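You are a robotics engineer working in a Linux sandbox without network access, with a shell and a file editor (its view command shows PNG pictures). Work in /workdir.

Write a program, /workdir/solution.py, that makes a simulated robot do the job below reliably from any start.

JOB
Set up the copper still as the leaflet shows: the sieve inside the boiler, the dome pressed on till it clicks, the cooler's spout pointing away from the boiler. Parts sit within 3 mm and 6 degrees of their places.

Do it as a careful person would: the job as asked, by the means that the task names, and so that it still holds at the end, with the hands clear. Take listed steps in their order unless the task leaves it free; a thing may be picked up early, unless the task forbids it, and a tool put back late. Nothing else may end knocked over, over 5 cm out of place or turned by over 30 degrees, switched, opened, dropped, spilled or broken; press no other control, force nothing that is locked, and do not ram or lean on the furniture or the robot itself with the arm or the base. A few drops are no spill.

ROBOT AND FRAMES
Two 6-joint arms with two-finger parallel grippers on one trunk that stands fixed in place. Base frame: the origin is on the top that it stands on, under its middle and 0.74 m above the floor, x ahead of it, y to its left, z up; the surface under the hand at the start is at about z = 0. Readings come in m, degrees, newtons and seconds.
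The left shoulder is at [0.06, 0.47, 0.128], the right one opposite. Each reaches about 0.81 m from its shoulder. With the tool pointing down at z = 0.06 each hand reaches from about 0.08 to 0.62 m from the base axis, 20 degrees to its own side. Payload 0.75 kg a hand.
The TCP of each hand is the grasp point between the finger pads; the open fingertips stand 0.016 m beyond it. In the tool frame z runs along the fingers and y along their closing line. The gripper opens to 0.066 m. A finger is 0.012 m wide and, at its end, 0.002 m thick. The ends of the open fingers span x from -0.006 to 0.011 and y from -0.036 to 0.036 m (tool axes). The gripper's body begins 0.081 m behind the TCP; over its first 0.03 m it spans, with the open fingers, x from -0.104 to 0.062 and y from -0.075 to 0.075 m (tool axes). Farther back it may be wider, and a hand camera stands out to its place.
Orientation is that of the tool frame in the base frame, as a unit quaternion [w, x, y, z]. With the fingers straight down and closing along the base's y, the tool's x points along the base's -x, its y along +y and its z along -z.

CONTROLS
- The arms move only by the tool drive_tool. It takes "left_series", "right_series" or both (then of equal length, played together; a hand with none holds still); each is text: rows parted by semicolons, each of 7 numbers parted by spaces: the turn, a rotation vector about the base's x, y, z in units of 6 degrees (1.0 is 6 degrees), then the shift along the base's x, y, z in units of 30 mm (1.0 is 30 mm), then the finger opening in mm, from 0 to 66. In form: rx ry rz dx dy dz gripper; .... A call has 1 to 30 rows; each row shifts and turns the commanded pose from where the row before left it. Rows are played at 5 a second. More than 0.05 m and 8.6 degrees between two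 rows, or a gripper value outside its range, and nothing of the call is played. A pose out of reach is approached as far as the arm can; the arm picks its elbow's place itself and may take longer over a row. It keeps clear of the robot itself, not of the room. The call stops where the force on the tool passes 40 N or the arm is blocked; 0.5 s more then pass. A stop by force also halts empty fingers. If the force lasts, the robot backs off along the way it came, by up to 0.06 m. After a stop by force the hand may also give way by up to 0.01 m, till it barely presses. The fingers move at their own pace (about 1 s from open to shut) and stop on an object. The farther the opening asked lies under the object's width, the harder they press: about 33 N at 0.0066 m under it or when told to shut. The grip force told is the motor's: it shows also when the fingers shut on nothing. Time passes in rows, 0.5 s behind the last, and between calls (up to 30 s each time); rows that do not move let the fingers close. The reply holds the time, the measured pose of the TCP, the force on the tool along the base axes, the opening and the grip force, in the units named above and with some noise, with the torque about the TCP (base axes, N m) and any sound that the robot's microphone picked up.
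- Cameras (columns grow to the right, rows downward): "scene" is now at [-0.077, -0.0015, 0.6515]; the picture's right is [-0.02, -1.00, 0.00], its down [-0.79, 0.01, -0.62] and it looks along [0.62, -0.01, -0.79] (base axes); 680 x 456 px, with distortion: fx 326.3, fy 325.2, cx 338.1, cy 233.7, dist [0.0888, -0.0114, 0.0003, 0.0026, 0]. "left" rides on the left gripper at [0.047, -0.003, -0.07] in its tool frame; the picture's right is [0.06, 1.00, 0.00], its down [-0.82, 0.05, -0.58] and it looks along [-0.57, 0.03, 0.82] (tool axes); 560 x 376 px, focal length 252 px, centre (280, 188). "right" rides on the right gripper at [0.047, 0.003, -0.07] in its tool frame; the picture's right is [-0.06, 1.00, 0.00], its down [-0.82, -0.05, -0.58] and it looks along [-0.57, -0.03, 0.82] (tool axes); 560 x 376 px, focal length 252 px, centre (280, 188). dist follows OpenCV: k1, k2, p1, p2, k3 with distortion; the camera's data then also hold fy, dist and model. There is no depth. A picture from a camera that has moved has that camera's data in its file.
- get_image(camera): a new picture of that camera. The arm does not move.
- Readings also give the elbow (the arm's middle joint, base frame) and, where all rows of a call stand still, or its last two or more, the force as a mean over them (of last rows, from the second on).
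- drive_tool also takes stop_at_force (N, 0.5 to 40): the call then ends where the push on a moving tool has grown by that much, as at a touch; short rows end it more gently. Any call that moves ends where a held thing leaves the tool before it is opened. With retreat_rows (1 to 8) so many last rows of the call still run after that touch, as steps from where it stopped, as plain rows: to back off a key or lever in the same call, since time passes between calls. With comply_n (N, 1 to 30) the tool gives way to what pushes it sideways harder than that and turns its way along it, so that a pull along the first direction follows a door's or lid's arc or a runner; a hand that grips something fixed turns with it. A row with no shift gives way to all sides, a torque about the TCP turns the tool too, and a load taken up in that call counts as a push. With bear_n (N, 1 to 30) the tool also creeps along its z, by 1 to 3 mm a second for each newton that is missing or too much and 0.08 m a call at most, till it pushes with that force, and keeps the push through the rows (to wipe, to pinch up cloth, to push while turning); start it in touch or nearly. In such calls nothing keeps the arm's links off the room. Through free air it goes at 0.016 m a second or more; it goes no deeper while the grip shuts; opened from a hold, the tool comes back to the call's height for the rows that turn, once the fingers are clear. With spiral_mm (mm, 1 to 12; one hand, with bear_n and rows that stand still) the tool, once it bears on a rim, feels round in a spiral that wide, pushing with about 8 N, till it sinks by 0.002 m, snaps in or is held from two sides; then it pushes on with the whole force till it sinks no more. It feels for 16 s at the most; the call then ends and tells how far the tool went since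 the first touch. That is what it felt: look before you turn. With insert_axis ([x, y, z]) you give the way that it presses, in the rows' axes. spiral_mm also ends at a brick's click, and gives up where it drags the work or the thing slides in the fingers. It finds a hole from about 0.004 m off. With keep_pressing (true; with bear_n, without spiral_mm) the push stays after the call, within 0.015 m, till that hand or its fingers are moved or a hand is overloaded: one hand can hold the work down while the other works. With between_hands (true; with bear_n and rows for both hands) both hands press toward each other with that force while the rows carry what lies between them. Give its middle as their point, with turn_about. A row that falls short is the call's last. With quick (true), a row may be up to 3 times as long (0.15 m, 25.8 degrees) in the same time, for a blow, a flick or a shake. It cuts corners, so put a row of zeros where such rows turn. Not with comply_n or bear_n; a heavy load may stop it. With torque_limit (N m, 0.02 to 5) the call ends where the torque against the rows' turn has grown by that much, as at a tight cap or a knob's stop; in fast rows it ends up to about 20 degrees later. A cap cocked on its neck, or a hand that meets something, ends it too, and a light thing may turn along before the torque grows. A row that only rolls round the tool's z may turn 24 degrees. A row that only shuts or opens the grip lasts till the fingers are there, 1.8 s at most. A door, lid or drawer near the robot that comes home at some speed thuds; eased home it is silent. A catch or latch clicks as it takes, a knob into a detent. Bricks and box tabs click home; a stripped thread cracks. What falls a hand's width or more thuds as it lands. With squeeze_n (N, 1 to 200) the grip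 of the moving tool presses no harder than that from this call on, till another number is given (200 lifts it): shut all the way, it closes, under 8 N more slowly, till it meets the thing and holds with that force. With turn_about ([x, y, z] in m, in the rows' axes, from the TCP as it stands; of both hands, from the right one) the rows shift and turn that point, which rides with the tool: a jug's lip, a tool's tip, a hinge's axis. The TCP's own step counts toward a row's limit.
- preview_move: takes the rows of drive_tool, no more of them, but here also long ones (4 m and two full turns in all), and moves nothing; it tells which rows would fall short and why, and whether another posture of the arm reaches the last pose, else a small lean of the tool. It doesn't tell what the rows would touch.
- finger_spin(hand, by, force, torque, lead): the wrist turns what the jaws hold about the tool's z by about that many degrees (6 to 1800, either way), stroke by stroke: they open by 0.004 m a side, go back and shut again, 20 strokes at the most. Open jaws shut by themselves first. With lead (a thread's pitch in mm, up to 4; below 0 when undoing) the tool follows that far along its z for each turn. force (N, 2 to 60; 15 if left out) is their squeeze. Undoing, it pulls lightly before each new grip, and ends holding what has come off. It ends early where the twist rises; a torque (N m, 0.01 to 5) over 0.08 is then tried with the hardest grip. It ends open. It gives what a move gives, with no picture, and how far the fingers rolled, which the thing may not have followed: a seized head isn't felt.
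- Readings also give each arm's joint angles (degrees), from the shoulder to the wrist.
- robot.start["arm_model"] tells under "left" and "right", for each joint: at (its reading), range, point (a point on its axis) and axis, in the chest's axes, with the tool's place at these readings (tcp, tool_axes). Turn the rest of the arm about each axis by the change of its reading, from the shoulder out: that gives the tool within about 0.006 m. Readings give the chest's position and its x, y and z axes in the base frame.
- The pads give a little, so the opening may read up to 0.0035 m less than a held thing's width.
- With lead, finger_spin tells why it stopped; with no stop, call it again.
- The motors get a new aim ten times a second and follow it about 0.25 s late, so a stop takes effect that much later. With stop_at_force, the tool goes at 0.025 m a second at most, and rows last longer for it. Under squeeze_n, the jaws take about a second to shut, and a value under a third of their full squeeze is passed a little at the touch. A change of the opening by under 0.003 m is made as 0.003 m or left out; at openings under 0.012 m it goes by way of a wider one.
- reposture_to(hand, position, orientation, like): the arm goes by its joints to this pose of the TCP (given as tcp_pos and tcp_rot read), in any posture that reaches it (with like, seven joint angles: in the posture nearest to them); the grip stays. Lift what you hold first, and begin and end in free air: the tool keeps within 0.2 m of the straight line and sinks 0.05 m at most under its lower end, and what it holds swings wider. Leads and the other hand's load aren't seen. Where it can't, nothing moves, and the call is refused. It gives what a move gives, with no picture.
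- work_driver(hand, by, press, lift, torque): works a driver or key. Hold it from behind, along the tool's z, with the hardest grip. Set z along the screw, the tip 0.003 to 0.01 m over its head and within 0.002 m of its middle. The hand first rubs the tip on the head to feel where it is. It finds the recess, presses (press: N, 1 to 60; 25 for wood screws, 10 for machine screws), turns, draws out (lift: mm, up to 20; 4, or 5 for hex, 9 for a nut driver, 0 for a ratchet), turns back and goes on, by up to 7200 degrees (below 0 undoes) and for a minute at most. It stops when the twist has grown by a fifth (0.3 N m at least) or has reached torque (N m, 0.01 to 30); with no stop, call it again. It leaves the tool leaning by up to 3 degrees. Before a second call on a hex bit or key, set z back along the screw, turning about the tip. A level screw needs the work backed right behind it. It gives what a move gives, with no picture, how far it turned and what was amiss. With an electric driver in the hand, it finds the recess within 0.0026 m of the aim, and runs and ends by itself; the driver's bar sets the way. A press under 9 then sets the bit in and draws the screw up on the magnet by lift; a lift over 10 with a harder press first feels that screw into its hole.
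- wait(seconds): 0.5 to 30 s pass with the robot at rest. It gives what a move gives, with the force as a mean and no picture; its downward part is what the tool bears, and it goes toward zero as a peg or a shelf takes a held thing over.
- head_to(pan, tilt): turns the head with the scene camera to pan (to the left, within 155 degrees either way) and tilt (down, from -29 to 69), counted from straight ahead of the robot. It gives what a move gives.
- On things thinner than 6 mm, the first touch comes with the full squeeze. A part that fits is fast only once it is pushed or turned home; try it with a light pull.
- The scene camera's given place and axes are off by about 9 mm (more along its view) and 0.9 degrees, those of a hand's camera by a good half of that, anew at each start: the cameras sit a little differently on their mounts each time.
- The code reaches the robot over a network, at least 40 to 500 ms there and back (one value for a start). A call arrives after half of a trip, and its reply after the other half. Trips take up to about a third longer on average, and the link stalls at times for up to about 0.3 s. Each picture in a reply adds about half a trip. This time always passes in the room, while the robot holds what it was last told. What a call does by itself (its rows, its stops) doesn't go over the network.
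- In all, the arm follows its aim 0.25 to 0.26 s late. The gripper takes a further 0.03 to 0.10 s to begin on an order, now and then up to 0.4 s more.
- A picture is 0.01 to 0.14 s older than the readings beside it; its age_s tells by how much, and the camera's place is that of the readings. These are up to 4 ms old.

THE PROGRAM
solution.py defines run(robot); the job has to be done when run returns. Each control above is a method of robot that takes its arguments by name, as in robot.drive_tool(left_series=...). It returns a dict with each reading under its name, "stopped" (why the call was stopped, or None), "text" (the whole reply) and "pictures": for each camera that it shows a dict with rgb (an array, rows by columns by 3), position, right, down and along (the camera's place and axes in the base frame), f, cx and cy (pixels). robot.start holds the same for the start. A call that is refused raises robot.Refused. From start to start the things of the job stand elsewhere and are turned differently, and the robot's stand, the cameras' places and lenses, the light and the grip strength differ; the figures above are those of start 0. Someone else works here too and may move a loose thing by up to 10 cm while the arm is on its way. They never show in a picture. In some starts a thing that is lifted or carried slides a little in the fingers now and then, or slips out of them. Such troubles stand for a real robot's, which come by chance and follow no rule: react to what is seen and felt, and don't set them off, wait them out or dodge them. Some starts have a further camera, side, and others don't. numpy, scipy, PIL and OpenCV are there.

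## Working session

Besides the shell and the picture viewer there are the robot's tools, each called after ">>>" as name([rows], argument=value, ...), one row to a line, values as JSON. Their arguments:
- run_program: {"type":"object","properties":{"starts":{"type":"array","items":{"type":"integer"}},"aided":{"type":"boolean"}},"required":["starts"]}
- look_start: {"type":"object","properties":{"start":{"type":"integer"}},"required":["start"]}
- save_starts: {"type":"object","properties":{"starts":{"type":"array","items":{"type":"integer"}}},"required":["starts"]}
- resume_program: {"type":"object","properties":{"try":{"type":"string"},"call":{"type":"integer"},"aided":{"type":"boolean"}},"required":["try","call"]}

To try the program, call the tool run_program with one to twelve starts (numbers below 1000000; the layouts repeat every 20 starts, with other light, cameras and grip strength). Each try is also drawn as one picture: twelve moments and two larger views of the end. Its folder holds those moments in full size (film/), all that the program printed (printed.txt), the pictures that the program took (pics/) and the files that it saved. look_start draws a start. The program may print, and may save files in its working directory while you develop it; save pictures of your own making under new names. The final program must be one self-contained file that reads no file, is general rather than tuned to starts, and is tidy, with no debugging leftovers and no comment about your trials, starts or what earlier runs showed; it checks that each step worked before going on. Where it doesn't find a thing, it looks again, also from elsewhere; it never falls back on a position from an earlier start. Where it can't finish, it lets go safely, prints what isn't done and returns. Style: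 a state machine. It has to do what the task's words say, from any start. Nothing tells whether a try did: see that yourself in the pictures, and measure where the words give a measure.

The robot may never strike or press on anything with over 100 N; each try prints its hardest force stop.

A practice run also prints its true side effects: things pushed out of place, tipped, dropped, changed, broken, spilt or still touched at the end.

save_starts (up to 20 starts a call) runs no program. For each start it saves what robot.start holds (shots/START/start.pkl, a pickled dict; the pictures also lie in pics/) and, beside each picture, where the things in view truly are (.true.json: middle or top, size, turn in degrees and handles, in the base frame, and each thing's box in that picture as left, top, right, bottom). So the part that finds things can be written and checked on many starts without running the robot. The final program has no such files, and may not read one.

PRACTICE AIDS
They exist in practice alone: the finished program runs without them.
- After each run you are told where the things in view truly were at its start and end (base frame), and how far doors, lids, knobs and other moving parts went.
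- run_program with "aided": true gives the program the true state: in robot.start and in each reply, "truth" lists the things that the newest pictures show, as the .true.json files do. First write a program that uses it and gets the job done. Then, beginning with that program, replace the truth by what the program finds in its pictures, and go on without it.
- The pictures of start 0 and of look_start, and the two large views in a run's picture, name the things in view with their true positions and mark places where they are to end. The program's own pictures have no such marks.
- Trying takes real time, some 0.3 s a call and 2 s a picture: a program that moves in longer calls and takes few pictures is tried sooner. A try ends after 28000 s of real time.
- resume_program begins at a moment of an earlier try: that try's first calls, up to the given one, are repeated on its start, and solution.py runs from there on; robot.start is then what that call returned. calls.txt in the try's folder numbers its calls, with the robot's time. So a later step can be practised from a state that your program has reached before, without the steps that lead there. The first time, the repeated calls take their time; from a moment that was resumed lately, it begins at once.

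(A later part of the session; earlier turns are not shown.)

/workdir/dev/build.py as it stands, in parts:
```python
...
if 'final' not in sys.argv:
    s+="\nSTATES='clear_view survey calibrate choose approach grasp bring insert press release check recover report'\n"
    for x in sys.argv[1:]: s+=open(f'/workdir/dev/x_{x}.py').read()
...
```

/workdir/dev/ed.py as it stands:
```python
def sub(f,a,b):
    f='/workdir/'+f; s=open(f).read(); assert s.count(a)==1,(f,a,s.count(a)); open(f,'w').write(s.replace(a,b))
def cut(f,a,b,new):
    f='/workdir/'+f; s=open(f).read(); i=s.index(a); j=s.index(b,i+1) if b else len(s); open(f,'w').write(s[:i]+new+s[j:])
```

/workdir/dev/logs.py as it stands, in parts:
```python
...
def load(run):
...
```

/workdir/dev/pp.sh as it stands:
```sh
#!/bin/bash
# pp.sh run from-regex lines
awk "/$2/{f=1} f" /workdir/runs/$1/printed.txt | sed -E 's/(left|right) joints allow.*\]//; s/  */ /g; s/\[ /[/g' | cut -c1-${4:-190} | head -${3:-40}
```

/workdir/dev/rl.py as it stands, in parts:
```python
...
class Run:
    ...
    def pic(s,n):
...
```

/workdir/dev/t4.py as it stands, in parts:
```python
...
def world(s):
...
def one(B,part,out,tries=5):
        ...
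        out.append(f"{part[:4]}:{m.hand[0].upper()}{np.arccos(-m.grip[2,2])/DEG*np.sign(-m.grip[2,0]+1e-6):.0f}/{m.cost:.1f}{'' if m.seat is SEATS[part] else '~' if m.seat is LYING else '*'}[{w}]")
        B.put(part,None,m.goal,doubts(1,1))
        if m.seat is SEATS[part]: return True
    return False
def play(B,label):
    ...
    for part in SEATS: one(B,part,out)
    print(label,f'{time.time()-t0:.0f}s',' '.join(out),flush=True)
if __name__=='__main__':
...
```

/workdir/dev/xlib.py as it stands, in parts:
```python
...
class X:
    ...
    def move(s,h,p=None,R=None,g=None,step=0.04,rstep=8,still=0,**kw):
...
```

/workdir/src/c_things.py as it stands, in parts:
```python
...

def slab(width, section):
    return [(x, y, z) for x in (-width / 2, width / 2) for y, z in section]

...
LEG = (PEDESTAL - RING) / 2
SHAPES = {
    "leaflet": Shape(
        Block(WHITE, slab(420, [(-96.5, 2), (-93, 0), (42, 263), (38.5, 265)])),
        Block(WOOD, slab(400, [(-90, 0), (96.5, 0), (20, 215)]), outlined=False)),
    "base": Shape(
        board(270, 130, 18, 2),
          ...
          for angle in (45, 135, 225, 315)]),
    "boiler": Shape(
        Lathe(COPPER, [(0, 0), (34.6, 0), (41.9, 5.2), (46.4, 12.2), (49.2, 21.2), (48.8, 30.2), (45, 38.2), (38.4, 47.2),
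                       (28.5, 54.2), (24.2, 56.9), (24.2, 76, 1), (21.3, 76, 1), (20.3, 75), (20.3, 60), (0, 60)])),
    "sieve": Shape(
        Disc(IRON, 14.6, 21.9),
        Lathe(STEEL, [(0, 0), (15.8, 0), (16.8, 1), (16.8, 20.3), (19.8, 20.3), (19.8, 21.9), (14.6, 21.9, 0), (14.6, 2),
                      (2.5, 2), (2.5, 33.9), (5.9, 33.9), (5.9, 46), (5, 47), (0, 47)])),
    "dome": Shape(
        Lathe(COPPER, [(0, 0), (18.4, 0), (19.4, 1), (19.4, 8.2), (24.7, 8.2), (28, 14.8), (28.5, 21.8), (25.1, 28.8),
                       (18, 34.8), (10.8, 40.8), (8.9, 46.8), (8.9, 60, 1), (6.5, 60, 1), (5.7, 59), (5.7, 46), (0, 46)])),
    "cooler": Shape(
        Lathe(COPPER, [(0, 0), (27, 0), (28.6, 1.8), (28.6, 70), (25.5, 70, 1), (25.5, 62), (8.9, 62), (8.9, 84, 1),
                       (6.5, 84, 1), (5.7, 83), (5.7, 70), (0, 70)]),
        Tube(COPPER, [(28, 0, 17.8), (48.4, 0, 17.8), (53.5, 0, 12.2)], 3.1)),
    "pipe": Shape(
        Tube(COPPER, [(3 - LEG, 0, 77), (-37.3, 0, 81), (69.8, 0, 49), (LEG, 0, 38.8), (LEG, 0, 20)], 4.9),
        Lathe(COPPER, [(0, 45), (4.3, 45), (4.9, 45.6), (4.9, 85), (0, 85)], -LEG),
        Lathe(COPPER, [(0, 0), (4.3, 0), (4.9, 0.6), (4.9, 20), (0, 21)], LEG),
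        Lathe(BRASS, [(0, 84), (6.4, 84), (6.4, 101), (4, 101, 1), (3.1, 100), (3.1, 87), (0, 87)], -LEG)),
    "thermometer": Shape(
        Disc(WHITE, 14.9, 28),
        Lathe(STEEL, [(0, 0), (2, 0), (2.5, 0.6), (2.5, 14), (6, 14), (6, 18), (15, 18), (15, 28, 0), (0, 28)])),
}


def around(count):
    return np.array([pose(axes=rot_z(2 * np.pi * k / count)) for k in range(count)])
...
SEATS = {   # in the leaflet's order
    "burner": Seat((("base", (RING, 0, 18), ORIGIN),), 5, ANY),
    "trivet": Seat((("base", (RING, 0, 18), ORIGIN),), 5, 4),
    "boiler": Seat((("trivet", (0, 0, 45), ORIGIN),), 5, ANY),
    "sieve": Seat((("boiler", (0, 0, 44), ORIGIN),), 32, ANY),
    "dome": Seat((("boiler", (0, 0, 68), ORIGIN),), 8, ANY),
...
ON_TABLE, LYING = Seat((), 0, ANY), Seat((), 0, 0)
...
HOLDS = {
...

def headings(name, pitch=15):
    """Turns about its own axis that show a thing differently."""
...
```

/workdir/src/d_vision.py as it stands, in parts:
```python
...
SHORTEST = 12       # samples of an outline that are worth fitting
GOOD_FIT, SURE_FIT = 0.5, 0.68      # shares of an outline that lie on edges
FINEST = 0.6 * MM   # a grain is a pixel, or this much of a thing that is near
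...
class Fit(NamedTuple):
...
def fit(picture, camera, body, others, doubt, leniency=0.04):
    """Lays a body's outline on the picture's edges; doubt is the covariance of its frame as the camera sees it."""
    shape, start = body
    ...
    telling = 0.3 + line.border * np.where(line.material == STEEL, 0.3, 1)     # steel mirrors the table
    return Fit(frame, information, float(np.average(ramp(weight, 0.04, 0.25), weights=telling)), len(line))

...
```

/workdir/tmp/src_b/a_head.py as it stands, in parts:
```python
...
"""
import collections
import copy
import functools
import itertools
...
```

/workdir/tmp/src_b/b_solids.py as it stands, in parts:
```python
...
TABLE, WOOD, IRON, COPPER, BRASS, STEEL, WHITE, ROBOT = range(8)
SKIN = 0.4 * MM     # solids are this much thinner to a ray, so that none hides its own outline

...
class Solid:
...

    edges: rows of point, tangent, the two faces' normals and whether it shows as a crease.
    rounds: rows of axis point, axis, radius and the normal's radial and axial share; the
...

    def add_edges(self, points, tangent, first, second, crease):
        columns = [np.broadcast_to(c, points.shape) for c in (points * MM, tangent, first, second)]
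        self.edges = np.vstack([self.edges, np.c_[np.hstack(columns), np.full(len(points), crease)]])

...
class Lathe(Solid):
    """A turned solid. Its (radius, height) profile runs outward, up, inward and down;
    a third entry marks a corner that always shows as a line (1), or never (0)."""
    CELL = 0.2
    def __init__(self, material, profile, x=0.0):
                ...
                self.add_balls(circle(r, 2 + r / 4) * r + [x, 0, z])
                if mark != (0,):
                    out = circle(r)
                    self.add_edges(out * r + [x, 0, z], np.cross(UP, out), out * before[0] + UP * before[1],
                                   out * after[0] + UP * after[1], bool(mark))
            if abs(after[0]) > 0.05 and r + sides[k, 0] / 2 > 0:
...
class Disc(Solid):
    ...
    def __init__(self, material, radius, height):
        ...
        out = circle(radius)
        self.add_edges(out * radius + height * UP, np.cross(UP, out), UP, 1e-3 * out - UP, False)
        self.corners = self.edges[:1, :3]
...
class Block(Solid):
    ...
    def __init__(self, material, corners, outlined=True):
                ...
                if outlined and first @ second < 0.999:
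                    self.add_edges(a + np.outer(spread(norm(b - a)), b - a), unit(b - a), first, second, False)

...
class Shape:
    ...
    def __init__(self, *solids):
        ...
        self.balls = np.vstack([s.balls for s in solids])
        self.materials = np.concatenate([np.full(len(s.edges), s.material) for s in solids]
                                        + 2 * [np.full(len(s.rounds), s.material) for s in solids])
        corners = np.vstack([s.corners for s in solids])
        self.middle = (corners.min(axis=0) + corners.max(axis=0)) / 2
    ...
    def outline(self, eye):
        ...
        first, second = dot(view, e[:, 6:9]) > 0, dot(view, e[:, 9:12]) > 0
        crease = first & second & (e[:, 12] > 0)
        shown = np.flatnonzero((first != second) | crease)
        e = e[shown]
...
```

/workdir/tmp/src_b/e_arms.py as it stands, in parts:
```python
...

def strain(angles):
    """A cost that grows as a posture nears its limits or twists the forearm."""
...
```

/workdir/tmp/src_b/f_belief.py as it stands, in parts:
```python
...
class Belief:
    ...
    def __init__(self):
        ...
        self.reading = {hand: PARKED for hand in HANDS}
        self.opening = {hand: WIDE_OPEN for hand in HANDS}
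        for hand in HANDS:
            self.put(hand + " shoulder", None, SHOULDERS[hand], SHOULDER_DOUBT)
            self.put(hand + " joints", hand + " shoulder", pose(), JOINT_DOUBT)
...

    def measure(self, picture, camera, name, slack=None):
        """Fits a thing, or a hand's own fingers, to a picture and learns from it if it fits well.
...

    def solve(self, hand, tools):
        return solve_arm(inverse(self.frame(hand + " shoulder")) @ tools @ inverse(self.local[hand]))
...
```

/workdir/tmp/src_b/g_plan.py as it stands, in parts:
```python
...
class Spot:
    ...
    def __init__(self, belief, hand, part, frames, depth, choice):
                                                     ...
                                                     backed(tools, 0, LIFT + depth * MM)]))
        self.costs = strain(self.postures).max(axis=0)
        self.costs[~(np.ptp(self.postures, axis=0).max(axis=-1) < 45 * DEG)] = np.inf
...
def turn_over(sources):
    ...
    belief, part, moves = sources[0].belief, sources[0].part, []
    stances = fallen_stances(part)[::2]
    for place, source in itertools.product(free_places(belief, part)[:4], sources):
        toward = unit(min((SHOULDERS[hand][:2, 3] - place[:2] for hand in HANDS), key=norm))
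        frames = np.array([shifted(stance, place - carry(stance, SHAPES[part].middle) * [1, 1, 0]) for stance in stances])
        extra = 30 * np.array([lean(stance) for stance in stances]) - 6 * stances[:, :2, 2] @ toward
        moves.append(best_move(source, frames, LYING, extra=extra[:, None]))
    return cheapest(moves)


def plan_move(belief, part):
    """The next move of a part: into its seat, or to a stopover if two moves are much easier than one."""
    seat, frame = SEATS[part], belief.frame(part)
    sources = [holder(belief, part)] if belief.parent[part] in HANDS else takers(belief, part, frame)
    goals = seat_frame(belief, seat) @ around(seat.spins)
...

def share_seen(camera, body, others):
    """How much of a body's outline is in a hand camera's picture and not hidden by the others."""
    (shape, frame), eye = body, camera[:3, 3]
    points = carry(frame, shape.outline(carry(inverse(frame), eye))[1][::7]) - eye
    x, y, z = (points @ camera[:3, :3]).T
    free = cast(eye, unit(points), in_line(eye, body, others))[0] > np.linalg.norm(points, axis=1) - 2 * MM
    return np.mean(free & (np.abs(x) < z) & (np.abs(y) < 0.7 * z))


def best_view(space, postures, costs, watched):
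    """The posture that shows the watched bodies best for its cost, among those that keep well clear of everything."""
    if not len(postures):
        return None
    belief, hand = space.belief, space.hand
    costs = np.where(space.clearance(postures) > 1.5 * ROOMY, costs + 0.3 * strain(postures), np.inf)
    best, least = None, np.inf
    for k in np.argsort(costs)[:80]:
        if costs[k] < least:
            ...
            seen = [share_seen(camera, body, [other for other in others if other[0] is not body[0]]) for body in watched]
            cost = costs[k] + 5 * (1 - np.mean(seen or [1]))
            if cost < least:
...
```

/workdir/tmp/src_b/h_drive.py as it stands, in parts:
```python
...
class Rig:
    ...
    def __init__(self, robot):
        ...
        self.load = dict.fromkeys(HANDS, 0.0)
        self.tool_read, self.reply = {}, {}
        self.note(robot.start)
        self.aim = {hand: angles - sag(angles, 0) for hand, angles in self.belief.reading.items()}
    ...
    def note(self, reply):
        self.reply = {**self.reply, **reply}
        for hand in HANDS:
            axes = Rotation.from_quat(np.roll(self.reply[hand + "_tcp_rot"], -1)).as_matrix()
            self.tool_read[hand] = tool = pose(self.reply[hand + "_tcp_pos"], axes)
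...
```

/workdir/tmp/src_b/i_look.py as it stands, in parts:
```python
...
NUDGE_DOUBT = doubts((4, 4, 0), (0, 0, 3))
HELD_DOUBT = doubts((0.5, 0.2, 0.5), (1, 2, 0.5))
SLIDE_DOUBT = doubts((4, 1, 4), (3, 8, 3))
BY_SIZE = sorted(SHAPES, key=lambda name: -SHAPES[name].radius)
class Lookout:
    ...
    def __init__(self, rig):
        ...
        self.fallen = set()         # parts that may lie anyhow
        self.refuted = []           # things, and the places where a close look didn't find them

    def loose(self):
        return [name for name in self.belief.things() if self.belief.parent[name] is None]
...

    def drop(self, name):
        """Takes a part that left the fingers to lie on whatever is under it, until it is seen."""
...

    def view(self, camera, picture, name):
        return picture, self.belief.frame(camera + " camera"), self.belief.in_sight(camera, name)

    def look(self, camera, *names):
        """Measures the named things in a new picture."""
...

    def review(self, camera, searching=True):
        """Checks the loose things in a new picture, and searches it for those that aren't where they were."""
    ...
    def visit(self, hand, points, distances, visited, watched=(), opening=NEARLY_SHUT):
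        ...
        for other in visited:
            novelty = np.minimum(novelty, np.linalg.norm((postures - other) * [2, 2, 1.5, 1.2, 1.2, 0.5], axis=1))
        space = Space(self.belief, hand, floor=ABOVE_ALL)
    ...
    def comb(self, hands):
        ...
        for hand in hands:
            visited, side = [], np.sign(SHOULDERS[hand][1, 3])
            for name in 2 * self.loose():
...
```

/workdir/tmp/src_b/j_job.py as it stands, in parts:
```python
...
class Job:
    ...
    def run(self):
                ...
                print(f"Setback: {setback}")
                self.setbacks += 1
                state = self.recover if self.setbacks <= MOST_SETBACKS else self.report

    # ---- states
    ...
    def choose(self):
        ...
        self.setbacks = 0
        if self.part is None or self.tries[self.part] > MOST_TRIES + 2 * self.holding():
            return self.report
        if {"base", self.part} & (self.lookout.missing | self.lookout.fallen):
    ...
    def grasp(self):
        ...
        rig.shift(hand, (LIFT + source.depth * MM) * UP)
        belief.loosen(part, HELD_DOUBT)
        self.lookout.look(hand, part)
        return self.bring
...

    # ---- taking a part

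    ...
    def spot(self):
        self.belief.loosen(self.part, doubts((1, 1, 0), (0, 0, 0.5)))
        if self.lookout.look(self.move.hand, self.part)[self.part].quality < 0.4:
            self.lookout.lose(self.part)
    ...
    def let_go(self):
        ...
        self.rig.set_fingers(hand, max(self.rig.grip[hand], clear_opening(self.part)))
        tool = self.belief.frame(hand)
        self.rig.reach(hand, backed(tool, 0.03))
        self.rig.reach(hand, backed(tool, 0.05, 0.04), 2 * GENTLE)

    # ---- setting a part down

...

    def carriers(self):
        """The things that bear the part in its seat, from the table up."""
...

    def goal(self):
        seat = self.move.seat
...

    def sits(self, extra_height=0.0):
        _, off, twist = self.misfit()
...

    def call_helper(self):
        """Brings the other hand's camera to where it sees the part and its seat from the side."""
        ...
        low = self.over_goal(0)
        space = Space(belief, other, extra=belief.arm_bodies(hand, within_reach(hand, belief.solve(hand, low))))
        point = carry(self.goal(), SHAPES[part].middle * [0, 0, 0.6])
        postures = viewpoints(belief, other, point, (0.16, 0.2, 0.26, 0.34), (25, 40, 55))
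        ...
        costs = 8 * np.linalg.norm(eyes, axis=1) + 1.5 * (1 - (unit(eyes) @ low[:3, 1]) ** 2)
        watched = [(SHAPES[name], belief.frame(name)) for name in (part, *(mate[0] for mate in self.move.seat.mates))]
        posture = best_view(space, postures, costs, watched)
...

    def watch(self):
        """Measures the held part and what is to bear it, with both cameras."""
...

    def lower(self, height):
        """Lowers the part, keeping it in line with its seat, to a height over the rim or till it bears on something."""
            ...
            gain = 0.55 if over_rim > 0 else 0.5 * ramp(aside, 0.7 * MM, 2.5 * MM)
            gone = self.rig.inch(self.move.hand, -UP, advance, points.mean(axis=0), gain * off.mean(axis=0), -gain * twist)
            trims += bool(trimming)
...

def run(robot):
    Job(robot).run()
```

View /workdir/tmp/a.png

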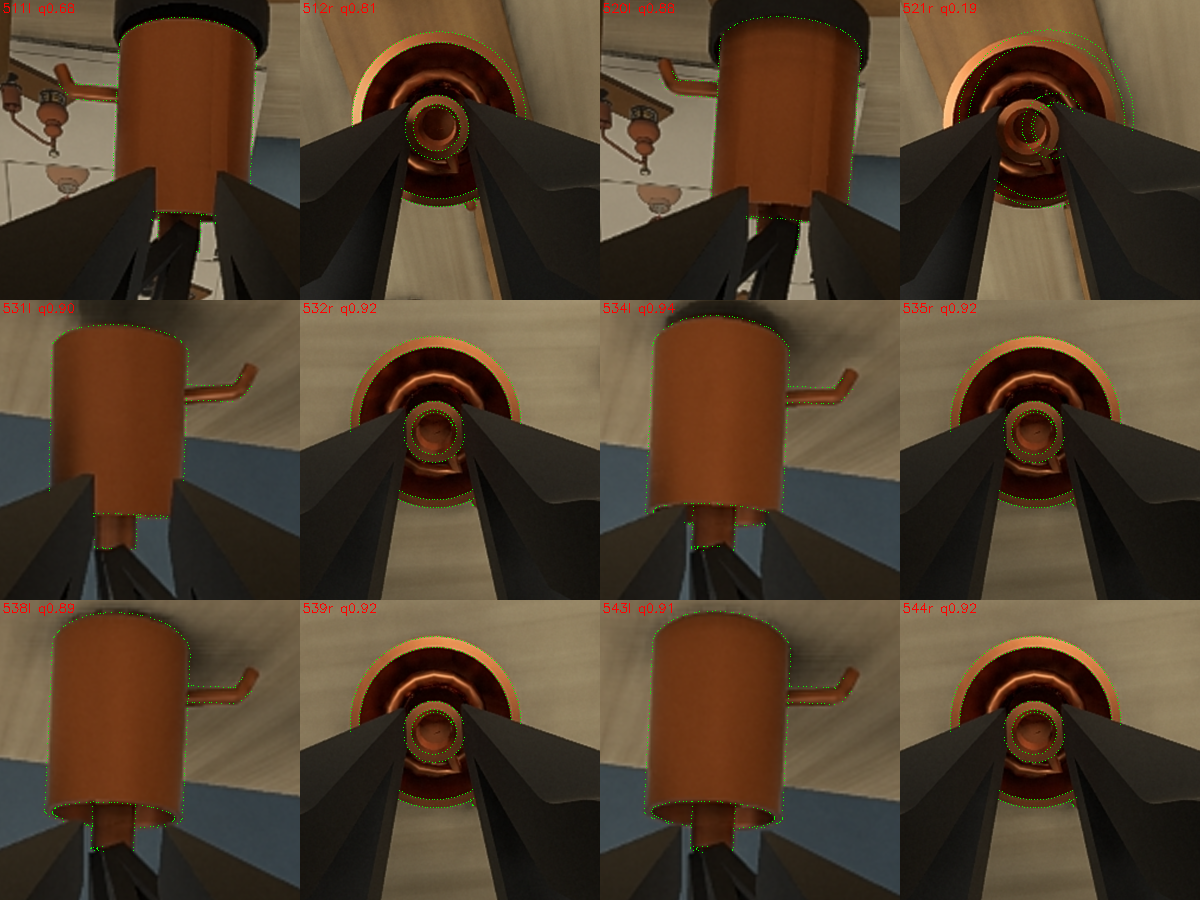

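```bash
cd /workdir && dev/pp.sh 014_start8 'fit#571' 60 220 | grep -vE 'fit#.* (trivet|boiler|base)' | sed -E 's/ go\[[^]]*\] miss\[[^]]*\]//' | head -34; grep -h -B1 'in hand' runs/014_*/printed.txt | grep -v '^--' | paste - - | sed -E 's/ +/ /g; s/\[ /[/g' | awk '{n=$2; sub(/.*in hand/,""); gsub(/[\[\]]/,""); if ($1*$1+$2*$2+$3*$3>16 || $4*$4+$5*$5+$6*$6>16) print n,$0}' | tr '\n' ';'; echo; grep -h 'est cooler' runs/014_start6/printed.txt | tail -2 | cut -c1-200
```

```text
 fit#571 r cooler q0.91x333 d[0.31 0.14 -0.11 0.03 0.05 0.26] m0.4
 est cooler [313.69 -374.56 36.91] lean0.2 in base [430.39 -143.19 37.62 -0.06 -0.13 100.63] truth ([0.317, -0.373, 0.078], [0.036, 0.12], 0, 18.0)
 in hand [-1.03 -0.11 -0.77 0.37 -0.11 -0.47]
== bring cooler #571 cpu57 
 #572 t990 r n22 F[-4.3, -3.6, -4.6] gap16.7/33.5 
 #573 t993 r n13 F[-1.8, -1.8, -2.1] gap16.7/33.2 
 #574 t997 l n13 F[-2.2, 2.7, -2.5] gap11.8/0.2 
 #575 t1000 l n14 F[-0.8, 5.1, -0.4] gap11.8/0.1 
 fit#576 l cooler q0.84x160 d[-0.19 0.47 0.14 0.43 -1.77 -0.08] m2.2
 fit#577 r cooler q0.84x335 d[0.25 -0.05 -0.02 -0.21 1.55 0.41] m4.7
 #578 t1003 r n10 F[-1.5, -1.0, -1.1] gap16.7/33.1 
 fit#579 l cooler q0.70x203 d[0.62 -0.48 0.17 -0.06 0.07 0.29] m2.2
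 fit#580 r cooler q0.83x334 d[-0.12 0.31 -0.02 0.03 0.05 -0.24] m1.5
== insert cooler #580 cpu58 
 #581 t1006 r n5 F[-1.8, -1.5, -2.3] gap16.7/33.0 off[-1.05 0.59 -13.6 ] tw-0.4 lean0.2 
 #582 t1007 r n5 F[-0.5, -0.5, -1.4] gap16.7/33.3 off[0.16 -0.14 -11.2 ] tw-0.0 lean0.2 
 fit#583 l cooler q0.70x200 d[0.46 0.03 -0.57 0.14 0.11 0.48] m1.9
 fit#584 r cooler q0.86x334 d[-0.33 0.12 0.39 -0.02 -0.04 -0.3 ] m2.3
 #585 t1009 r n5 F[1.3, 1.3, 0.3] gap16.7/33.1 off[-1.01 0.07 -8.28] tw-0.1 lean0.1 
 #586 t1011 r n5 F[-1.8, -1.9, -2.7] gap16.2/32.9 off[1.17 1.54 -6.64] tw-0.3 lean0.5 
 #587 t1013 r n5 F[-0.6, -0.4, -0.3] gap16.2/32.6 off[-0.87 0.08 -5.99] tw0.2 lean0.2 
 #588 t1014 r n5 F[-3.2, -2.6, -3.4] gap16.2/32.8 off[0.31 1.35 -4.55] tw-0.2 lean0.4 
 #589 t1016 r n5 F[2.2, 1.9, -0.5] gap16.2/32.7 off[-0.26 0.31 -2.78] tw0.1 lean0.3 
 #590 t1018 r n5 F[-1.6, -2.2, -0.8] gap16.2/33.1 off[-0.05 0.34 -1.07] tw0.0 lean0.4 
 #591 t1019 r n5 F[1.8, 1.6, 3.7] gap16.2/32.7 off[-0.37 -0.55 -1.09] tw0.2 lean0.6 
 #592 t1021 r n5 F[1.1, 1.2, 5.9] gap16.2/32.3 off[-0.67 -1.78 -1.02] tw0.0 lean0.8 
 fit#593 l cooler q0.90x166 d[0.44 -0.47 1.18 -0.47 3.86 1.84] m5.1
 fit#594 r cooler q0.72x317 d[-1.89 -4.95 -11.88 -3.27 -2.7 5.46] m58.2
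 est cooler [407.85 -16.62 52.27] lean3.5 in base [88.47 -1.6 52.39 -1.97 -3.02 7.11] truth ([0.407, -0.03, 0.104], [0.062, 0.146], 0, -78.0)
 in hand [-9.63 -0.55 7.61 3.73 -3.94 -6.78]
Setback: the cooler did not sink into its place
== recover cooler #594 cpu59 
 #595 t1023 r n4 F[1.5, 0.9, 1.2] gap16.2/33.2 
 #596 t1026 r n13 F[1.1, -0.4, -3.9] gap16.2/33.1 
boiler  0.77 -0.21 -0.31 3.89 0.85 7.62;cooler  0.24 0.15 0.1 -1.37 0.33 5.4 ;boiler  0.96 0.4 -0.06 3.84 0.86 18.91;sieve  -6.39 -0.82 1.18 0.34 8.07 -0. ;boiler  0.89 -0.03 -0.33 2.21 0.92 4.48;dome  1.78 -0.14 0.3 -0.06 2.21 -3.34;dome  1.78 -0.14 0.3 -0.06 2.21 -3.34;cooler  -1.03 0.3 -0.74 -1.29 -0.62 5.07;burner  0.19 -0.09 -0.44 0.11 -1.51 -3.92;boiler  -0.79 0.36 0.09 -0.37 -0.56 9.67;dome  -0.16 0.01 0.18 -0.16 -0.1 8.86;cooler  -2.15 0.86 3.83 -2.3 -2.67 -2.29;burner  0.09 -0. 1.3 0.11 0.54 5.61;trivet  -3.44 -0.5 1.11 0.67 -4.53 0.63;boiler  -1.1 -0.11 0.08 3.7 -0.12 -16.53;sieve  0.61 0.04 -0.41 0.83 0.4 4.77;cooler  -0.53 -2.04 3.39 -4.39 -0.93 -5.27;boiler  -0.18 -0.01 0.25 -0.15 -0.06 10.81;sieve  1.12 0.02 -0.49 -0.03 1.38 3.94;sieve  -0.91 -0.25 4.64 0.5 -1.22 4.42;dome  0.25 -0.02 -0.23 -3.47 0.16 -4.95;dome  0.25 -0.02 -0.23 -3.47 0.16 -4.95;cooler  2.01 0.41 -0.74 5.47 0.5 0.33;cooler  0.77 -0.26 10.89 3.05 3.5 -6.45;cooler  -9.63 -0.55 7.61 3.73 -3.94 -6.78;cooler  8.56 0.98 -7.98 -1.15 3.35 1.06;thermometer  -0.51 1.1 1.2 -3.44 -1.37 -2.14;
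   est cooler [438.74 111.85  62.49] lean1.3 in base [85.89 -0.28 62.62 -0.08  1.35  0.94] truth ([0.446, 0.116, 0.104], [0.061, 0.147], 1, 8.0)
   est cooler [438.63 111.85  62.22] lean0.3 in base [85.76 -0.26 62.35 -0.16 -0.15  2.94] truth ([0.445, 0.116, 0.104], [0.062, 0.146], 0, 8.0)
```

```bash
cd /workdir/dev && python - <<'EOF'
from ed import *
# one-sided edges
sub('src/b_solids.py',"edges: rows of point, tangent, the two faces' normals and whether it shows as a crease.","edges: rows of point, tangent, the two faces' normals and when the edge shows.")
sub('src/b_solids.py','SKIN = 0.4','PLAIN, CREASE, ONE_SIDED, UNSEEN = range(4)     # an edge shows as a border; always; from its first face; never\nSKIN = 0.4')
sub('src/b_solids.py','first, second, crease):','first, second, kind=PLAIN):')
sub('src/b_solids.py','np.full(len(points), crease)','np.full(len(points), kind)')
sub('src/b_solids.py','a third entry marks a corner that always shows as a line (1), or never (0).','a third entry tells when that corner shows.')
sub('src/b_solids.py','if mark != (0,):','if UNSEEN not in mark:')
sub('src/b_solids.py','UP * after[1], bool(mark))','UP * after[1], *mark)')
sub('src/b_solids.py','1e-3 * out - UP, False)','1e-3 * out - UP, ONE_SIDED)')
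sub('src/b_solids.py','first, second, False)','first, second)')
sub('src/b_solids.py','''(e[:, 12] > 0)
        shown = np.flatnonzero((first != second) | crease)''','''(e[:, 12] == CREASE)
        shown = np.flatnonzero((first != second) & (first | (e[:, 12] != ONE_SIDED)) | crease)''')
sub('src/b_solids.py','''        self.materials = np.concatenate([np.full(len(s.edges), s.material) for s in solids]
                                        + 2 * [np.full(len(s.rounds), s.material) for s in solids])
''','''        counts = [len(s.edges) for s in solids] + 2 * [len(s.rounds) for s in solids]
        self.owners = np.repeat(np.arange(len(counts)) % len(solids), counts)   # the solid of each sample
        self.materials = np.array([s.material for s in solids])[self.owners]
''')
import re
f='/workdir/src/c_things.py'; s=open(f).read()
i=s.index('    "boiler": Shape('); j=s.index('def around')
s=s[:i]+'''    "boiler": Shape(
        Lathe(COPPER, [(0, 0), (34.6, 0), (41.9, 5.2), (46.4, 12.2), (49.2, 21.2), (48.8, 30.2), (45, 38.2), (38.4, 47.2),
                       (28.5, 54.2), (24.2, 56.9), (24.2, 76, CREASE), (21.3, 76, CREASE), (20.3, 75), (20.3, 60), (0, 60)])),
    "sieve": Shape(
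        Disc(IRON, 14.6, 21.9),
        Lathe(STEEL, [(0, 0), (15.8, 0), (16.8, 1), (16.8, 20.3), (19.8, 20.3), (19.8, 21.9), (14.6, 21.9, UNSEEN),
                      (14.6, 2), (2.5, 2), (2.5, 33.9), (5.9, 33.9), (5.9, 46), (5, 47), (0, 47)])),
    "dome": Shape(
        Lathe(COPPER, [(0, 0), (18.4, 0), (19.4, 1), (19.4, 8.2), (24.7, 8.2), (28, 14.8), (28.5, 21.8), (25.1, 28.8),
                       (18, 34.8), (10.8, 40.8), (8.9, 46.8), *socket(46)])),
    "cooler": Shape(
        Lathe(COPPER, [(0, 0), (27, 0), (28.6, 1.8), (28.6, 70), (25.5, 70, CREASE), (25.5, 62), (8.9, 62), *socket(70)]),
        Tube(COPPER, [(28, 0, 17.8), (48.4, 0, 17.8), (53.5, 0, 12.2)], 3.1)),
    "pipe": Shape(
        Tube(COPPER, [(3 - LEG, 0, 77), (-37.3, 0, 81), (69.8, 0, 49), (LEG, 0, 38.8), (LEG, 0, 20)], 4.9),
        Lathe(COPPER, [(0, 45), (4.3, 45), (4.9, 45.6), (4.9, 85), (0, 85)], -LEG),
        Lathe(COPPER, [(0, 0), (4.3, 0), (4.9, 0.6), (4.9, 20), (0, 21)], LEG),
        Lathe(BRASS, [(0, 84), (6.4, 84), (6.4, 101), (4, 101, CREASE), (3.1, 100), (3.1, 87), (0, 87)], -LEG)),
    "thermometer": Shape(
        Disc(WHITE, 14.9, 28),
        Lathe(STEEL, [(0, 0), (2, 0), (2.5, 0.6), (2.5, 14), (6, 14), (6, 18), (15, 18), (15, 28, ONE_SIDED), (0, 28)])),
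}


'''+s[j:]
s=s.replace('def slab(','''def socket(floor):
    return [(8.9, floor + 14, CREASE), (6.5, floor + 14, CREASE), (5.7, floor + 13), (5.7, floor), (0, floor)]


def slab(''')
open(f,'w').write(s)

sub('src/d_vision.py','''    """Lays a body's outline on the picture's edges; doubt is the covariance of its frame as the camera sees it."""''',
'''    """Lays a body's outline on the picture's edges. Doubt is the covariance of its frame as the
    camera sees it, and leniency the weight of an edge whose colours don't suit the body."""''')
sub('src/d_vision.py','''    return Fit(frame, information, float(np.average(ramp(weight, 0.04, 0.25), weights=telling)), len(line))''',
'''    return Fit(frame, information, np.average(ramp(weight, 0.04, 0.25), weights=telling) - leniency / 4, len(line))''')

cut('src/f_belief.py','    def measure(self','    def solve(self','''    def measure(self, picture, camera, name, **options):
        """Fits a thing, or a hand's own fingers, to a picture and learns from it if it fits well."""
        shape = self.arm_bodies(name)[-1][0] if name in HANDS else SHAPES[name]
        others = self.bodies(name) if name in HANDS else self.in_sight(camera, name)
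        camera += " camera"
        found = fit(picture, self.frame(camera), (shape, self.frame(name)), others, self.doubt_between(name, camera), **options)
        if found.quality > GOOD_FIT:
            self.learn(name, camera, found.frame, found.information)
        return found

    def adopt_best(self, trials):
        """Of some trials, each a score, a belief and its fits, takes over the best one and returns its fits."""
        _, belief, fits = max(trials, key=lambda trial: trial[0])
        vars(self).update(vars(belief))
        return fits

    def measure_all(self, picture, camera, names):
        """Fits several things, beginning with one that most of the others then agree with."""
        eye, trials = self.frame(camera + " camera"), []
        lengths = {name: len(trace(picture, eye, (SHAPES[name], self.frame(name)))) for name in names}
        shown = sorted((name for name in names if lengths[name] >= SHORTEST), key=lambda name: -lengths[name] * (name != "leaflet"))
        for first in range(min(3, max(1, len(shown)))):
            trial = copy.deepcopy(self)
            fits = {name: trial.measure(picture, camera, name) for name in shown[first:] + shown[:first]}
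            trials.append((sum(ramp(found.quality, 0.4, 0.7) for found in fits.values()), trial, fits))
            if trials[-1][0] > 0.6 * sum(found.length >= SHORTEST for found in fits.values()):
                break
        return {name: found.quality for name, found in self.adopt_best(trials).items() if found.length > max(20, lengths[name] / 2)}

    def track(self, pictures, name, slack):
        """Follows a thing in some cameras' pictures, in light or shade, and tells how well it fits the best of them.
        Slack is how far it may have slipped on its parent, should that fit them clearly better."""
        trials = []
        for order in [tuple(pictures), *itertools.permutations(pictures)]:
            trial = copy.deepcopy(self)
            trial.loosen(name, slack * bool(trials))
            fits = {camera: trial.measure(pictures[camera], camera, name, leniency=0.4) for camera in order}
            if not trials:
                weights = [min(found.length, 120) + 1e-3 for found in fits.values()]
            score = np.average([fits[camera].quality for camera in pictures], weights=weights)
            trials.append((score - 0.04 - 8 / sum(weights) if trials else max(score, GOOD_FIT), trial, fits))
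            if trials[0][0] > 0.84:
                break
        return max(found.quality for found in self.adopt_best(trials).values())

''')

sub('src/i_look.py','''HELD_DOUBT = doubts((0.5, 0.2, 0.5), (1, 2, 0.5))
SLIDE_DOUBT = doubts((4, 1, 4), (3, 8, 3))''','''HELD_DOUBT = doubts((0.5, 0.15, 0.5), (0.6, 1.5, 0.6))
SLIDE_DOUBT = doubts((4, 0.4, 4), (5, 8, 5))''')
cut('src/i_look.py','    def look(self','    def review(self','''    def look(self, cameras, *names):
        """Follows the named things in new pictures, and tells how well each fits."""
        belief, qualities = self.belief, {}
        pictures = {camera: self.rig.picture(camera) for camera in cameras}
        for name in names:
            slack = NUDGE_DOUBT
            if belief.parent[name] in HANDS:
                swing = lever(belief.local[name][:3, 3] - PINCH)
                belief.loosen(name, swing @ HELD_DOUBT @ swing.T)
                slack = swing @ SLIDE_DOUBT @ swing.T
            qualities[name] = belief.track(pictures, name, slack)
        return qualities

''')

# shunned postures
sub('src/f_belief.py','''        self.opening = {hand: WIDE_OPEN for hand in HANDS}
''','''        self.opening = {hand: WIDE_OPEN for hand in HANDS}
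        self.shunned = []   # for each step that failed, both arms' postures
''')
sub('src/f_belief.py','    def solve(self','''    def cost(self, hand, postures):
        """What speaks against some postures: their strain, and their likeness to those in which a step failed."""
        return strain(postures) + sum(1.5 * np.exp(-(unlike(postures, other[hand]) / 0.5) ** 2) for other in self.shunned)

    def solve(self''')
sub('src/e_arms.py','def strain(','''def unlike(angles, other):
    return np.nan_to_num(np.linalg.norm((angles - other) * [2, 2, 1.5, 1.2, 1.2, 0.5], axis=-1))


def strain(''')
sub('src/i_look.py','np.linalg.norm((postures - other) * [2, 2, 1.5, 1.2, 1.2, 0.5], axis=1))','unlike(postures, other))')
sub('src/g_plan.py','self.costs = strain(self.postures).max(axis=0)','self.costs = belief.cost(hand, self.postures).max(axis=0)')
sub('src/g_plan.py','costs + 0.3 * strain(postures), np.inf)','costs + 0.4 * belief.cost(hand, postures), np.inf)')
cut('src/g_plan.py','def share_seen','def best_view','''def share_seen(camera, body, others):
    """How much of the outline of each of a body's solids shows in a hand camera's picture, on average."""
    (shape, frame), eye = body, camera[:3, 3]
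    numbers, points = (column[::5] for column in shape.outline(carry(inverse(frame), eye))[:2])
    points, owners = carry(frame, points) - eye, shape.owners[numbers]
    x, y, z = (points @ camera[:3, :3]).T
    free = cast(eye, unit(points), [body, *in_line(eye, body, others)])[0] > np.linalg.norm(points, axis=1) - 2 * MM
    shown = free & (np.abs(x) < z) & (np.abs(y) < 0.7 * z)
    return np.mean([shown[owners == owner].mean() for owner in set(owners)])


''')
sub('src/g_plan.py','costs[k] + 5 * (1 - np.mean','costs[k] + 8 * (1 - np.mean')
sub('src/g_plan.py','np.argsort(costs)[:80]','np.argsort(costs)[:120]')

# rig: snaps
sub('src/h_drive.py','''        self.tool_read, self.reply = {}, {}
''','''        self.tool_read, self.reply, self.heard_click = {}, {}, False
''')
sub('src/h_drive.py','''        self.reply = {**self.reply, **reply}
''','''        self.reply = {**self.reply, **reply}
        self.heard_click |= any(sound in reply.get("text", "") for sound in ("snap", "click"))
''')
sub('src/a_head.py','import collections\n','import collections\nimport contextlib\n')
EOF
grep -h -o 'heard: [a-z, ]*' ../runs/01[234]*/printed.txt | sort | uniq -c; python - <<'EOF'
import pickle,glob
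for d in sorted(glob.glob('/workdir/runs/014*')):
    L=pickle.load(open(d+'/log.pkl','rb'))
    print(d[-8:],[(r[1],r[2],[l for l in r[5]['text'].split('\n') if 'heard' in l][0][:40], max(r[5]['left_wrist_force'][2],r[5]['right_wrist_force'][2])) for r in L if r[0]=='call' and 'heard' in r[5].get('text','')])
EOF
```

```text
     10 heard: snap
      1 heard: thud
      1 heard: thud stopped in row 
4_start0 [(422, 'press', 'heard: snap', 19.9)]
4_start1 [(415, 'press', 'heard: snap', 17.9), (528, 'approach', 'heard: thud', 1.8)]
_start10 [(299, 'press', 'heard: snap', 20.4)]
4_start5 [(366, 'press', 'heard: snap', 18.2)]
4_start6 [(286, 'press', 'heard: snap', 25.1)]
4_start8 [(472, 'press', 'heard: snap', 26.0)]
```

```bash
cd /workdir/dev && python - <<'EOF'
from ed import *
J='src/j_job.py'
sub(J,'''                self.setbacks += 1
                state = self.recover if self.setbacks <= MOST_SETBACKS else self.report
''','''                self.belief.shunned.append({hand: self.belief.angles(hand) for hand in HANDS})
                self.setbacks += 1
                state = self.recover if self.setbacks <= MOST_SETBACKS else self.finish
''')
sub(J,'''self.tries[self.part] > MOST_TRIES + 2 * self.holding():
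            return self.report''','''self.tries[self.part] > MOST_TRIES:
            return self.finish''')
cut(J,'''        belief.loosen(part, HELD_DOUBT)
        self.lookout.look(hand, part)''','    # ---- taking a part','''        self.lookout.look([hand], part)
        return self.bring

    def bring(self):
        self.move = plan_move(self.belief, self.part) or self.way_back
        self.hover()
        self.call_helper()
        self.watch()
        self.rig.reach(self.move.hand, self.over_goal(0.009))
        self.watch()
        return self.insert

    def insert(self):
        self.rig.heard_click = False
        self.lower(2.5 * MM)
        self.watch()
        for _ in range(3):
            self.lower(-np.inf)
            self.rig.load[self.move.hand] = 0
            self.look()
            if self.clicks() and (self.rig.heard_click or self.sits(height=5.5 * MM)):
                return self.press
            if self.sits(turn=2 * DEG):
                return self.release
            self.bear(0)
        raise Setback(f"the {self.part} did not sink into its place")

    def press(self):
        for force in range(8, 34, 3):
            if not self.rig.heard_click:
                self.bear(force)
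        if not self.rig.heard_click:
            raise Setback(f"the {self.part} did not click")
        return self.release

    def release(self):
        self.bear(0)
        self.belief.attach(self.part, "base" if self.move.seat is SEATS[self.part] else None)
        self.belief.loosen(self.part, doubts(1.5, 2))
        self.let_go()
        return self.check

    def check(self):
        quality = self.look()[self.part]
        if self.move.seat is LYING or quality < FAINT_FIT:
            self.lookout.drop(self.part)
        elif self.move.seat is SEATS[self.part]:
            if not self.sits() and not self.clicks():
                raise Setback(f"the {self.part} does not sit in its place")
            self.done.append(self.part)
            self.belief.shunned.clear()
        return self.survey

    def recover(self):
        belief, part = self.belief, self.part
        if self.holding() and belief.opening[self.move.hand] < 0.4 * HOLDS[part].width * MM:
            self.lookout.drop(part)
        if self.holding() and self.clicks() and self.rig.heard_click:
            return self.release
        if self.holding():
            self.rig.load[self.move.hand] = HOLDS[part].weight
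            self.bear(0)
            self.withdraw((0, LIFT))
        elif self.move:
            self.let_go()
        return self.survey

    def finish(self):
        steps = [self.take_back, self.set_down, self.release] if self.holding() else []
        for step in steps + [functools.partial(self.lookout.park, hand) for hand in HANDS]:
            with contextlib.suppress(Setback, self.rig.robot.Refused):
                step()
        left = [part for part in SEATS if part not in self.done]
        print("Not in place: " + ", ".join(left) + "." if left else "The still is set up.")

''')
sub(J,'self.lookout.look(self.move.hand, self.part)[self.part].quality < 0.4:','self.lookout.look([self.move.hand], self.part)[self.part] < FAINT_FIT:')
cut(J,'''        tool = self.belief.frame(hand)
        self.rig.reach(hand, backed(tool, 0.03))''','    # ---- setting a part down','''        self.withdraw((0.03, 0), (0.05, 0.04))

    def withdraw(self, *steps):
        """Takes a hand that is close to something so far back and up, as far as the arm reaches."""
        belief, hand = self.belief, self.move.hand
        if Space(belief, hand).clearance(belief.angles(hand)[None])[0] < ROOMY:
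            for tool in [backed(belief.frame(hand), *step) for step in steps]:
                if np.isfinite(belief.solve(hand, tool)).all():
                    self.rig.reach(hand, tool)

''')
cut(J,'    def carriers(self)','    def goal(self)','')
sub('src/c_things.py','def headings(','''def carriers(seat):
    """The things that bear a part in a seat, from the table up."""
    names = {name for mate, _, _ in seat.mates for name in (mate, *carriers(SEATS.get(mate, ON_TABLE)))}
    return [name for name in SHAPES if name in names]


def headings(''')
cut(J,'    def sits(self','    def call_helper','''    def sits(self, height=2.5 * MM, turn=4.5 * DEG):
        _, off, twist = self.misfit()
        tilt = lean(inverse(self.goal()) @ self.belief.frame(self.part))
        near = np.linalg.norm(off[:, :2], axis=1).max() < 3 * MM and -off[:, 2].min() < height
        return not self.move.seat.mates or near and tilt < 6 * DEG and abs(twist) < turn

    def hover(self):
        hand = self.move.hand
        self.rig.travel(Space(self.belief, hand), self.belief.solve(hand, self.over_goal(LIFT)), STEADY)

''')
sub(J,'''        space = Space(belief, other, extra=belief.arm_bodies(hand, within_reach(hand, belief.solve(hand, low))))
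''','''        lowered = SHAPES[part], low @ belief.local[part]
        space = Space(belief, other, extra=[lowered, *belief.arm_bodies(hand, within_reach(hand, belief.solve(hand, low)))])
''')
sub(J,'''[(SHAPES[name], belief.frame(name)) for name in (part, *(mate[0] for mate in self.move.seat.mates))]''','''[lowered] + [(SHAPES[name], belief.frame(name)) for name, _, _ in self.move.seat.mates]''')
cut(J,'    def watch(self','    def lower(self','''    def look(self):
        """Measures the part and what is to bear it, with both cameras."""
        return self.lookout.look((self.move.hand, self.helper), *carriers(self.move.seat), self.part)

    def watch(self):
        qualities = self.look()
        for name in (self.part, *(mate[0] for mate in self.move.seat.mates)):
            if qualities[name] < GOOD_FIT:
                if name in self.lookout.loose():
                    self.lookout.lose(name)
                raise Setback(f"the {name} is not where it was")

''')
sub(J,'gain * off.mean(axis=0), -gain * twist)','gain * off.mean(axis=0), -0.55 * twist)')
sub(J,'''

def run(robot):''','''
    def take_back(self):
        """Brings the part over where it came from; if there is no way there, it is to go straight down."""
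        below = self.move._replace(goal=self.lookout.landing(self.part), seat=LYING)
        try:
            self.move = self.way_back
            self.hover()
        except Setback:
            self.move = below

    def set_down(self):
        self.rig.reach(self.move.hand, self.over_goal(0.009))
        self.lower(-np.inf)


def run(robot):''')
L='src/i_look.py'
cut(L,'    def drop(self','    def view(self','''    def landing(self, name):
        """A part's frame, let down onto whatever is under it."""
        shape, frame = SHAPES[name], self.belief.frame(name)
        frames = np.array([shifted(frame, -fall * UP) for fall in np.linspace(0, shape.lowest(frame), 100)])
        room = np.min([gaps([(shape, frames)], *body) for body in self.belief.bodies(name, *HANDS)], axis=0)
        return frames[np.argmax(np.r_[room[:-1], 0] < MM)]

    def drop(self, name):
        self.belief.put(name, None, self.landing(name), FALLEN_DOUBT)
        self.fallen.add(name)

''')
sub(L,'''        self.refuted = []           # things, and the places where a close look didn't find them
''','''        self.refuted = []           # things, and the places where a close look didn't find them
        self.combed = {hand: [] for hand in HANDS}
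''')
sub(L,'visited, side = [], np.sign','visited, side = self.combed[hand], np.sign')
sub('src/d_vision.py','GOOD_FIT, SURE_FIT = 0.5, 0.68      # shares','FAINT_FIT, GOOD_FIT, SURE_FIT = 0.38, 0.5, 0.68     # shares')
sub('src/f_belief.py','if trials[0][0] > 0.84:','if trials[0][0] > 0.84 or sum(weights) < 2 * SHORTEST:')
sub('dev/build.py','recover report','recover finish')
EOF
python build.py; cat > t9.py <<'EOF'
from t4 import *
rng=np.random.default_rng(int(sys.argv[1]))
for part in sys.argv[2:]:
    S=fallen_stances(part)
    for k in range(len(S)//18):
        res=[]; t0=time.time()
        for trial in range(6):
            B=world(int(rng.integers(20)))
            for p in list(SEATS)[:list(SEATS).index(part)]: B.put(p,None,seat_frame(B,SEATS[p]),doubts(1,1))
            a,b=B.frame(part)[:3,3],seat_frame(B,SEATS[part])[:3,3]
            for _ in range(200):
                f=shifted(S[18*k+rng.integers(18)],(a+rng.random()*(b-a)+rng.normal(size=3)*.03)*[1,1,0])
                if min(gaps([(SHAPES[part],f[None])],*o)[0] for o in B.bodies(part))>.002: break
            B.put(part,None,f,doubts(1,1)); out=[]; ok=one(B,part,out,6)
            res.append(('' if ok else 'X')+''.join('F' if 'FAIL' in o else 'N' if 'NOWAY' in o else '~' if '~' in o else '*' if '*' in o else '.' for o in out))
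        print(part,f'lean{lean(S[18*k])/DEG:.0f}',res,f'{time.time()-t0:.0f}s',flush=True)
EOF
export OMP_NUM_THREADS=1 OPENBLAS_NUM_THREADS=1; (timeout 500 python t9.py 0 thermometer pipe burner trivet > ../tmp/o1.txt 2>&1 &) ; timeout 500 python t9.py 1 boiler sieve dome cooler > ../tmp/o2.txt 2>&1; sleep 20; cat ../tmp/o1.txt ../tmp/o2.txt
```

```text
2130 lines
thermometer lean90 ['~.', '.', 'XF', '.', '.', '.'] 4s
thermometer lean54 ['.', '.', '.', '.', '.', '.'] 2s
thermometer lean180 ['X~~~~~~', 'X~~~~~~', 'XF', 'X~~~~~~', 'X~~~~~~', 'X~~~~~~'] 12s
pipe lean90 ['.', '~.', '.', '.', '.', '.'] 3s
pipe lean90 ['.', '.', '*.', '.', '.', '~.'] 3s
burner lean90 ['.', '.', '.', '.', '.', '.'] 1s
burner lean141 ['~~.', '~.', '~.', '~.', '~.', '~.'] 8s
trivet lean90 ['.', '.', '.', '.', '.', '.'] 1s
trivet lean90 ['.', '.', '.', 'XF', '.', 'XF'] 2s
trivet lean90 ['.', '.', '.', '.', '.', '.'] 1s
boiler lean180 ['XF', 'XF', 'XF', 'XF', 'XF', 'XF'] 6s
boiler lean119 ['.', '.', '.', '.', '.', '.'] 1s
sieve lean180 ['~~~.', 'X~~~~~~', '~~.', '~~~.', '~~.', '~~.'] 22s
sieve lean81 ['.', '.', '.', '.', '.', '.'] 1s
sieve lean120 ['.', '~.', '~.', '~.', '.', '.'] 2s
dome lean180 ['XF', 'XF', 'XF', 'XF', 'XF', 'XF'] 8s
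dome lean117 ['.', '.', '.', '.', '.', '.'] 2s
cooler lean90 ['*.', '.', '.', '*.', '.', '.'] 2s
cooler lean145 ['XF', 'XF', 'XF', 'XF', 'XF', 'XF'] 1s
cooler lean180 ['XF', 'XF', 'XF', 'XF', 'XF', 'XF'] 4s
```

```bash
cd /workdir/dev && python - <<'EOF'
from ed import *
cut('src/g_plan.py','    stances = fallen_stances(part)[::2]','def plan_move','''    stances = fallen_stances(part)[::2]
    tilts, tilt = np.arccos(stances[:, 2, 2].clip(-1, 1)), lean(belief.frame(part))
    if tilt > 160 * DEG:
        stances, tilts = stances[tilts < 160 * DEG], np.repeat(tilts[tilts < 160 * DEG], 6)
        stances = (stances[:, None] @ around(12)[:6]).reshape(-1, 4, 4)
    for place, source in itertools.product(free_places(belief, part)[:4], sources):
        toward = unit(min((SHOULDERS[hand][:2, 3] - place[:2] for hand in HANDS), key=norm))
        frames = np.array([shifted(stance, place - carry(stance, SHAPES[part].middle) * [1, 1, 0]) for stance in stances])
        moves.append(best_move(source, frames, LYING, extra=(30 * tilts - 6 * stances[:, :2, 2] @ toward)[:, None]))
    return cheapest(moves)


''')
sub('dev/t4.py',"        B.put(part,None,m.goal,doubts(1,1))\n","        g=m.goal\n        if m.seat is LYING and part not in PERIODS: g=g@pose(axes=rot_z(np.arctan2(g[2,1],g[2,0]))); assert abs(g[2,1])<1e-6\n        B.put(part,None,g,doubts(1,1))\n")
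EOF
export OMP_NUM_THREADS=1 OPENBLAS_NUM_THREADS=1; (timeout 500 python t9.py 0 thermometer thermometer thermometer > ../tmp/o1.txt 2>&1 &) ; timeout 500 python t9.py 1 sieve sieve > ../tmp/o2.txt 2>&1; sleep 20; cat ../tmp/o1.txt ../tmp/o2.txt
cat > t6.py <<'EOF'
from rl import *
# t6.py run name calls  : search with all stances
R=Run(sys.argv[1]); name=sys.argv[2]
for n in map(int,sys.argv[3].split(',')):
    r=list([r for r in R.fits if r[1]==n][-1]); r[4]=name; t0=time.time()
    F=search((R.pic(n),r[5],R.others(r)),SHAPES[name],np.concatenate([upright_stances(name),fallen_stances(name)]),doubts(2,(.5,.5,8)))
    print(n,r[3],f'{time.time()-t0:.0f}s',*[f'| q{f.quality:.2f}x{f.length} {(carry(f.frame,SHAPES[name].middle)/MM).round()} l{lean(f.frame)/DEG:.0f}' for f in F[:4]])
EOF
python t6.py 014_start1 thermometer 534,536,538,558,586,671,697,780
```

```text
thermometer lean90 ['~.', '.', 'XF', '.', '.', '.'] 4s
thermometer lean54 ['.', '.', '.', '.', '.', '.'] 2s
thermometer lean180 ['XF', 'XF', 'XF', 'XF', 'XF', 'XF'] 2s
thermometer lean90 ['XF', '.', '.', '.', 'XF', '.'] 2s
thermometer lean54 ['.', '.', '.', '.', '.', '.'] 1s
thermometer lean180 ['XF', 'XF', 'XF', 'XF', 'XF', 'XF'] 2s
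thermometer lean90 ['.', '.', '.', '.', 'XF', '.'] 2s
thermometer lean54 ['.', '.', '.', '.', '.', '.'] 3s
thermometer lean180 ['XF', 'XF', 'XF', 'XF', 'XF', 'XF'] 3s
sieve lean180 ['XF', '~~.', '~~.', '~~.', 'XF', '~~.'] 21s
sieve lean81 ['.', '.', '.', '.', '.', '.'] 2s
sieve lean120 ['~.', '.', '.', 'XF', '~.', '.'] 1s
sieve lean180 ['~~.', '~.', '~~.', '~.', '~.', '~~.'] 22s
sieve lean81 ['.', '.', '.', '.', '.', '.'] 1s
sieve lean120 ['.', '.', '~.', '.', 'XF', '.'] 2s
534 scene 6s | q0.94x52 [ 260. -222.   15.] l180 | q0.93x55 [ 260. -222.   14.] l180 | q0.92x54 [ 260. -222.   15.] l180 | q0.92x56 [ 260. -222.   15.] l180
536 scene 5s | q0.91x67 [ 256. -222.   14.] l180 | q0.91x68 [ 256. -223.   14.] l180 | q0.91x66 [ 256. -222.   14.] l180 | q0.90x67 [ 256. -222.   14.] l180
538 scene 4s | q0.91x50 [ 255. -223.   14.] l180 | q0.90x51 [ 255. -223.   14.] l180 | q0.90x53 [ 255. -223.   14.] l180 | q0.90x51 [ 255. -223.   14.] l180
558 right 3s | q0.91x70 [ 255. -223.   15.] l180 | q0.91x71 [ 255. -223.   15.] l180 | q0.90x72 [ 255. -223.   15.] l180 | q0.90x71 [ 256. -223.   15.] l180
586 right 3s | q0.94x73 [ 255. -223.   15.] l180 | q0.94x67 [ 255. -223.   15.] l180 | q0.93x73 [ 255. -223.   15.] l180 | q0.93x71 [ 255. -223.   15.] l180
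671 left 2s | q0.37x53 [542.  41.  16.] l90 | q0.00x0 [ 616. -468.   15.] l90 | q0.00x0 [ 616. -468.   15.] l90 | q0.00x0 [ 611. -470.   15.] l90
697 left 2s | q0.90x74 [ 255. -222.   14.] l180 | q0.89x75 [ 255. -222.   14.] l180 | q0.87x75 [ 255. -222.   14.] l180 | q0.85x74 [ 255. -222.   15.] l180
780 left 3s | q0.90x79 [ 255. -223.   14.] l180 | q0.90x78 [ 255. -223.   14.] l180 | q0.89x72 [ 255. -223.   14.] l180 | q0.89x73 [ 255. -223.   14.] l180
```

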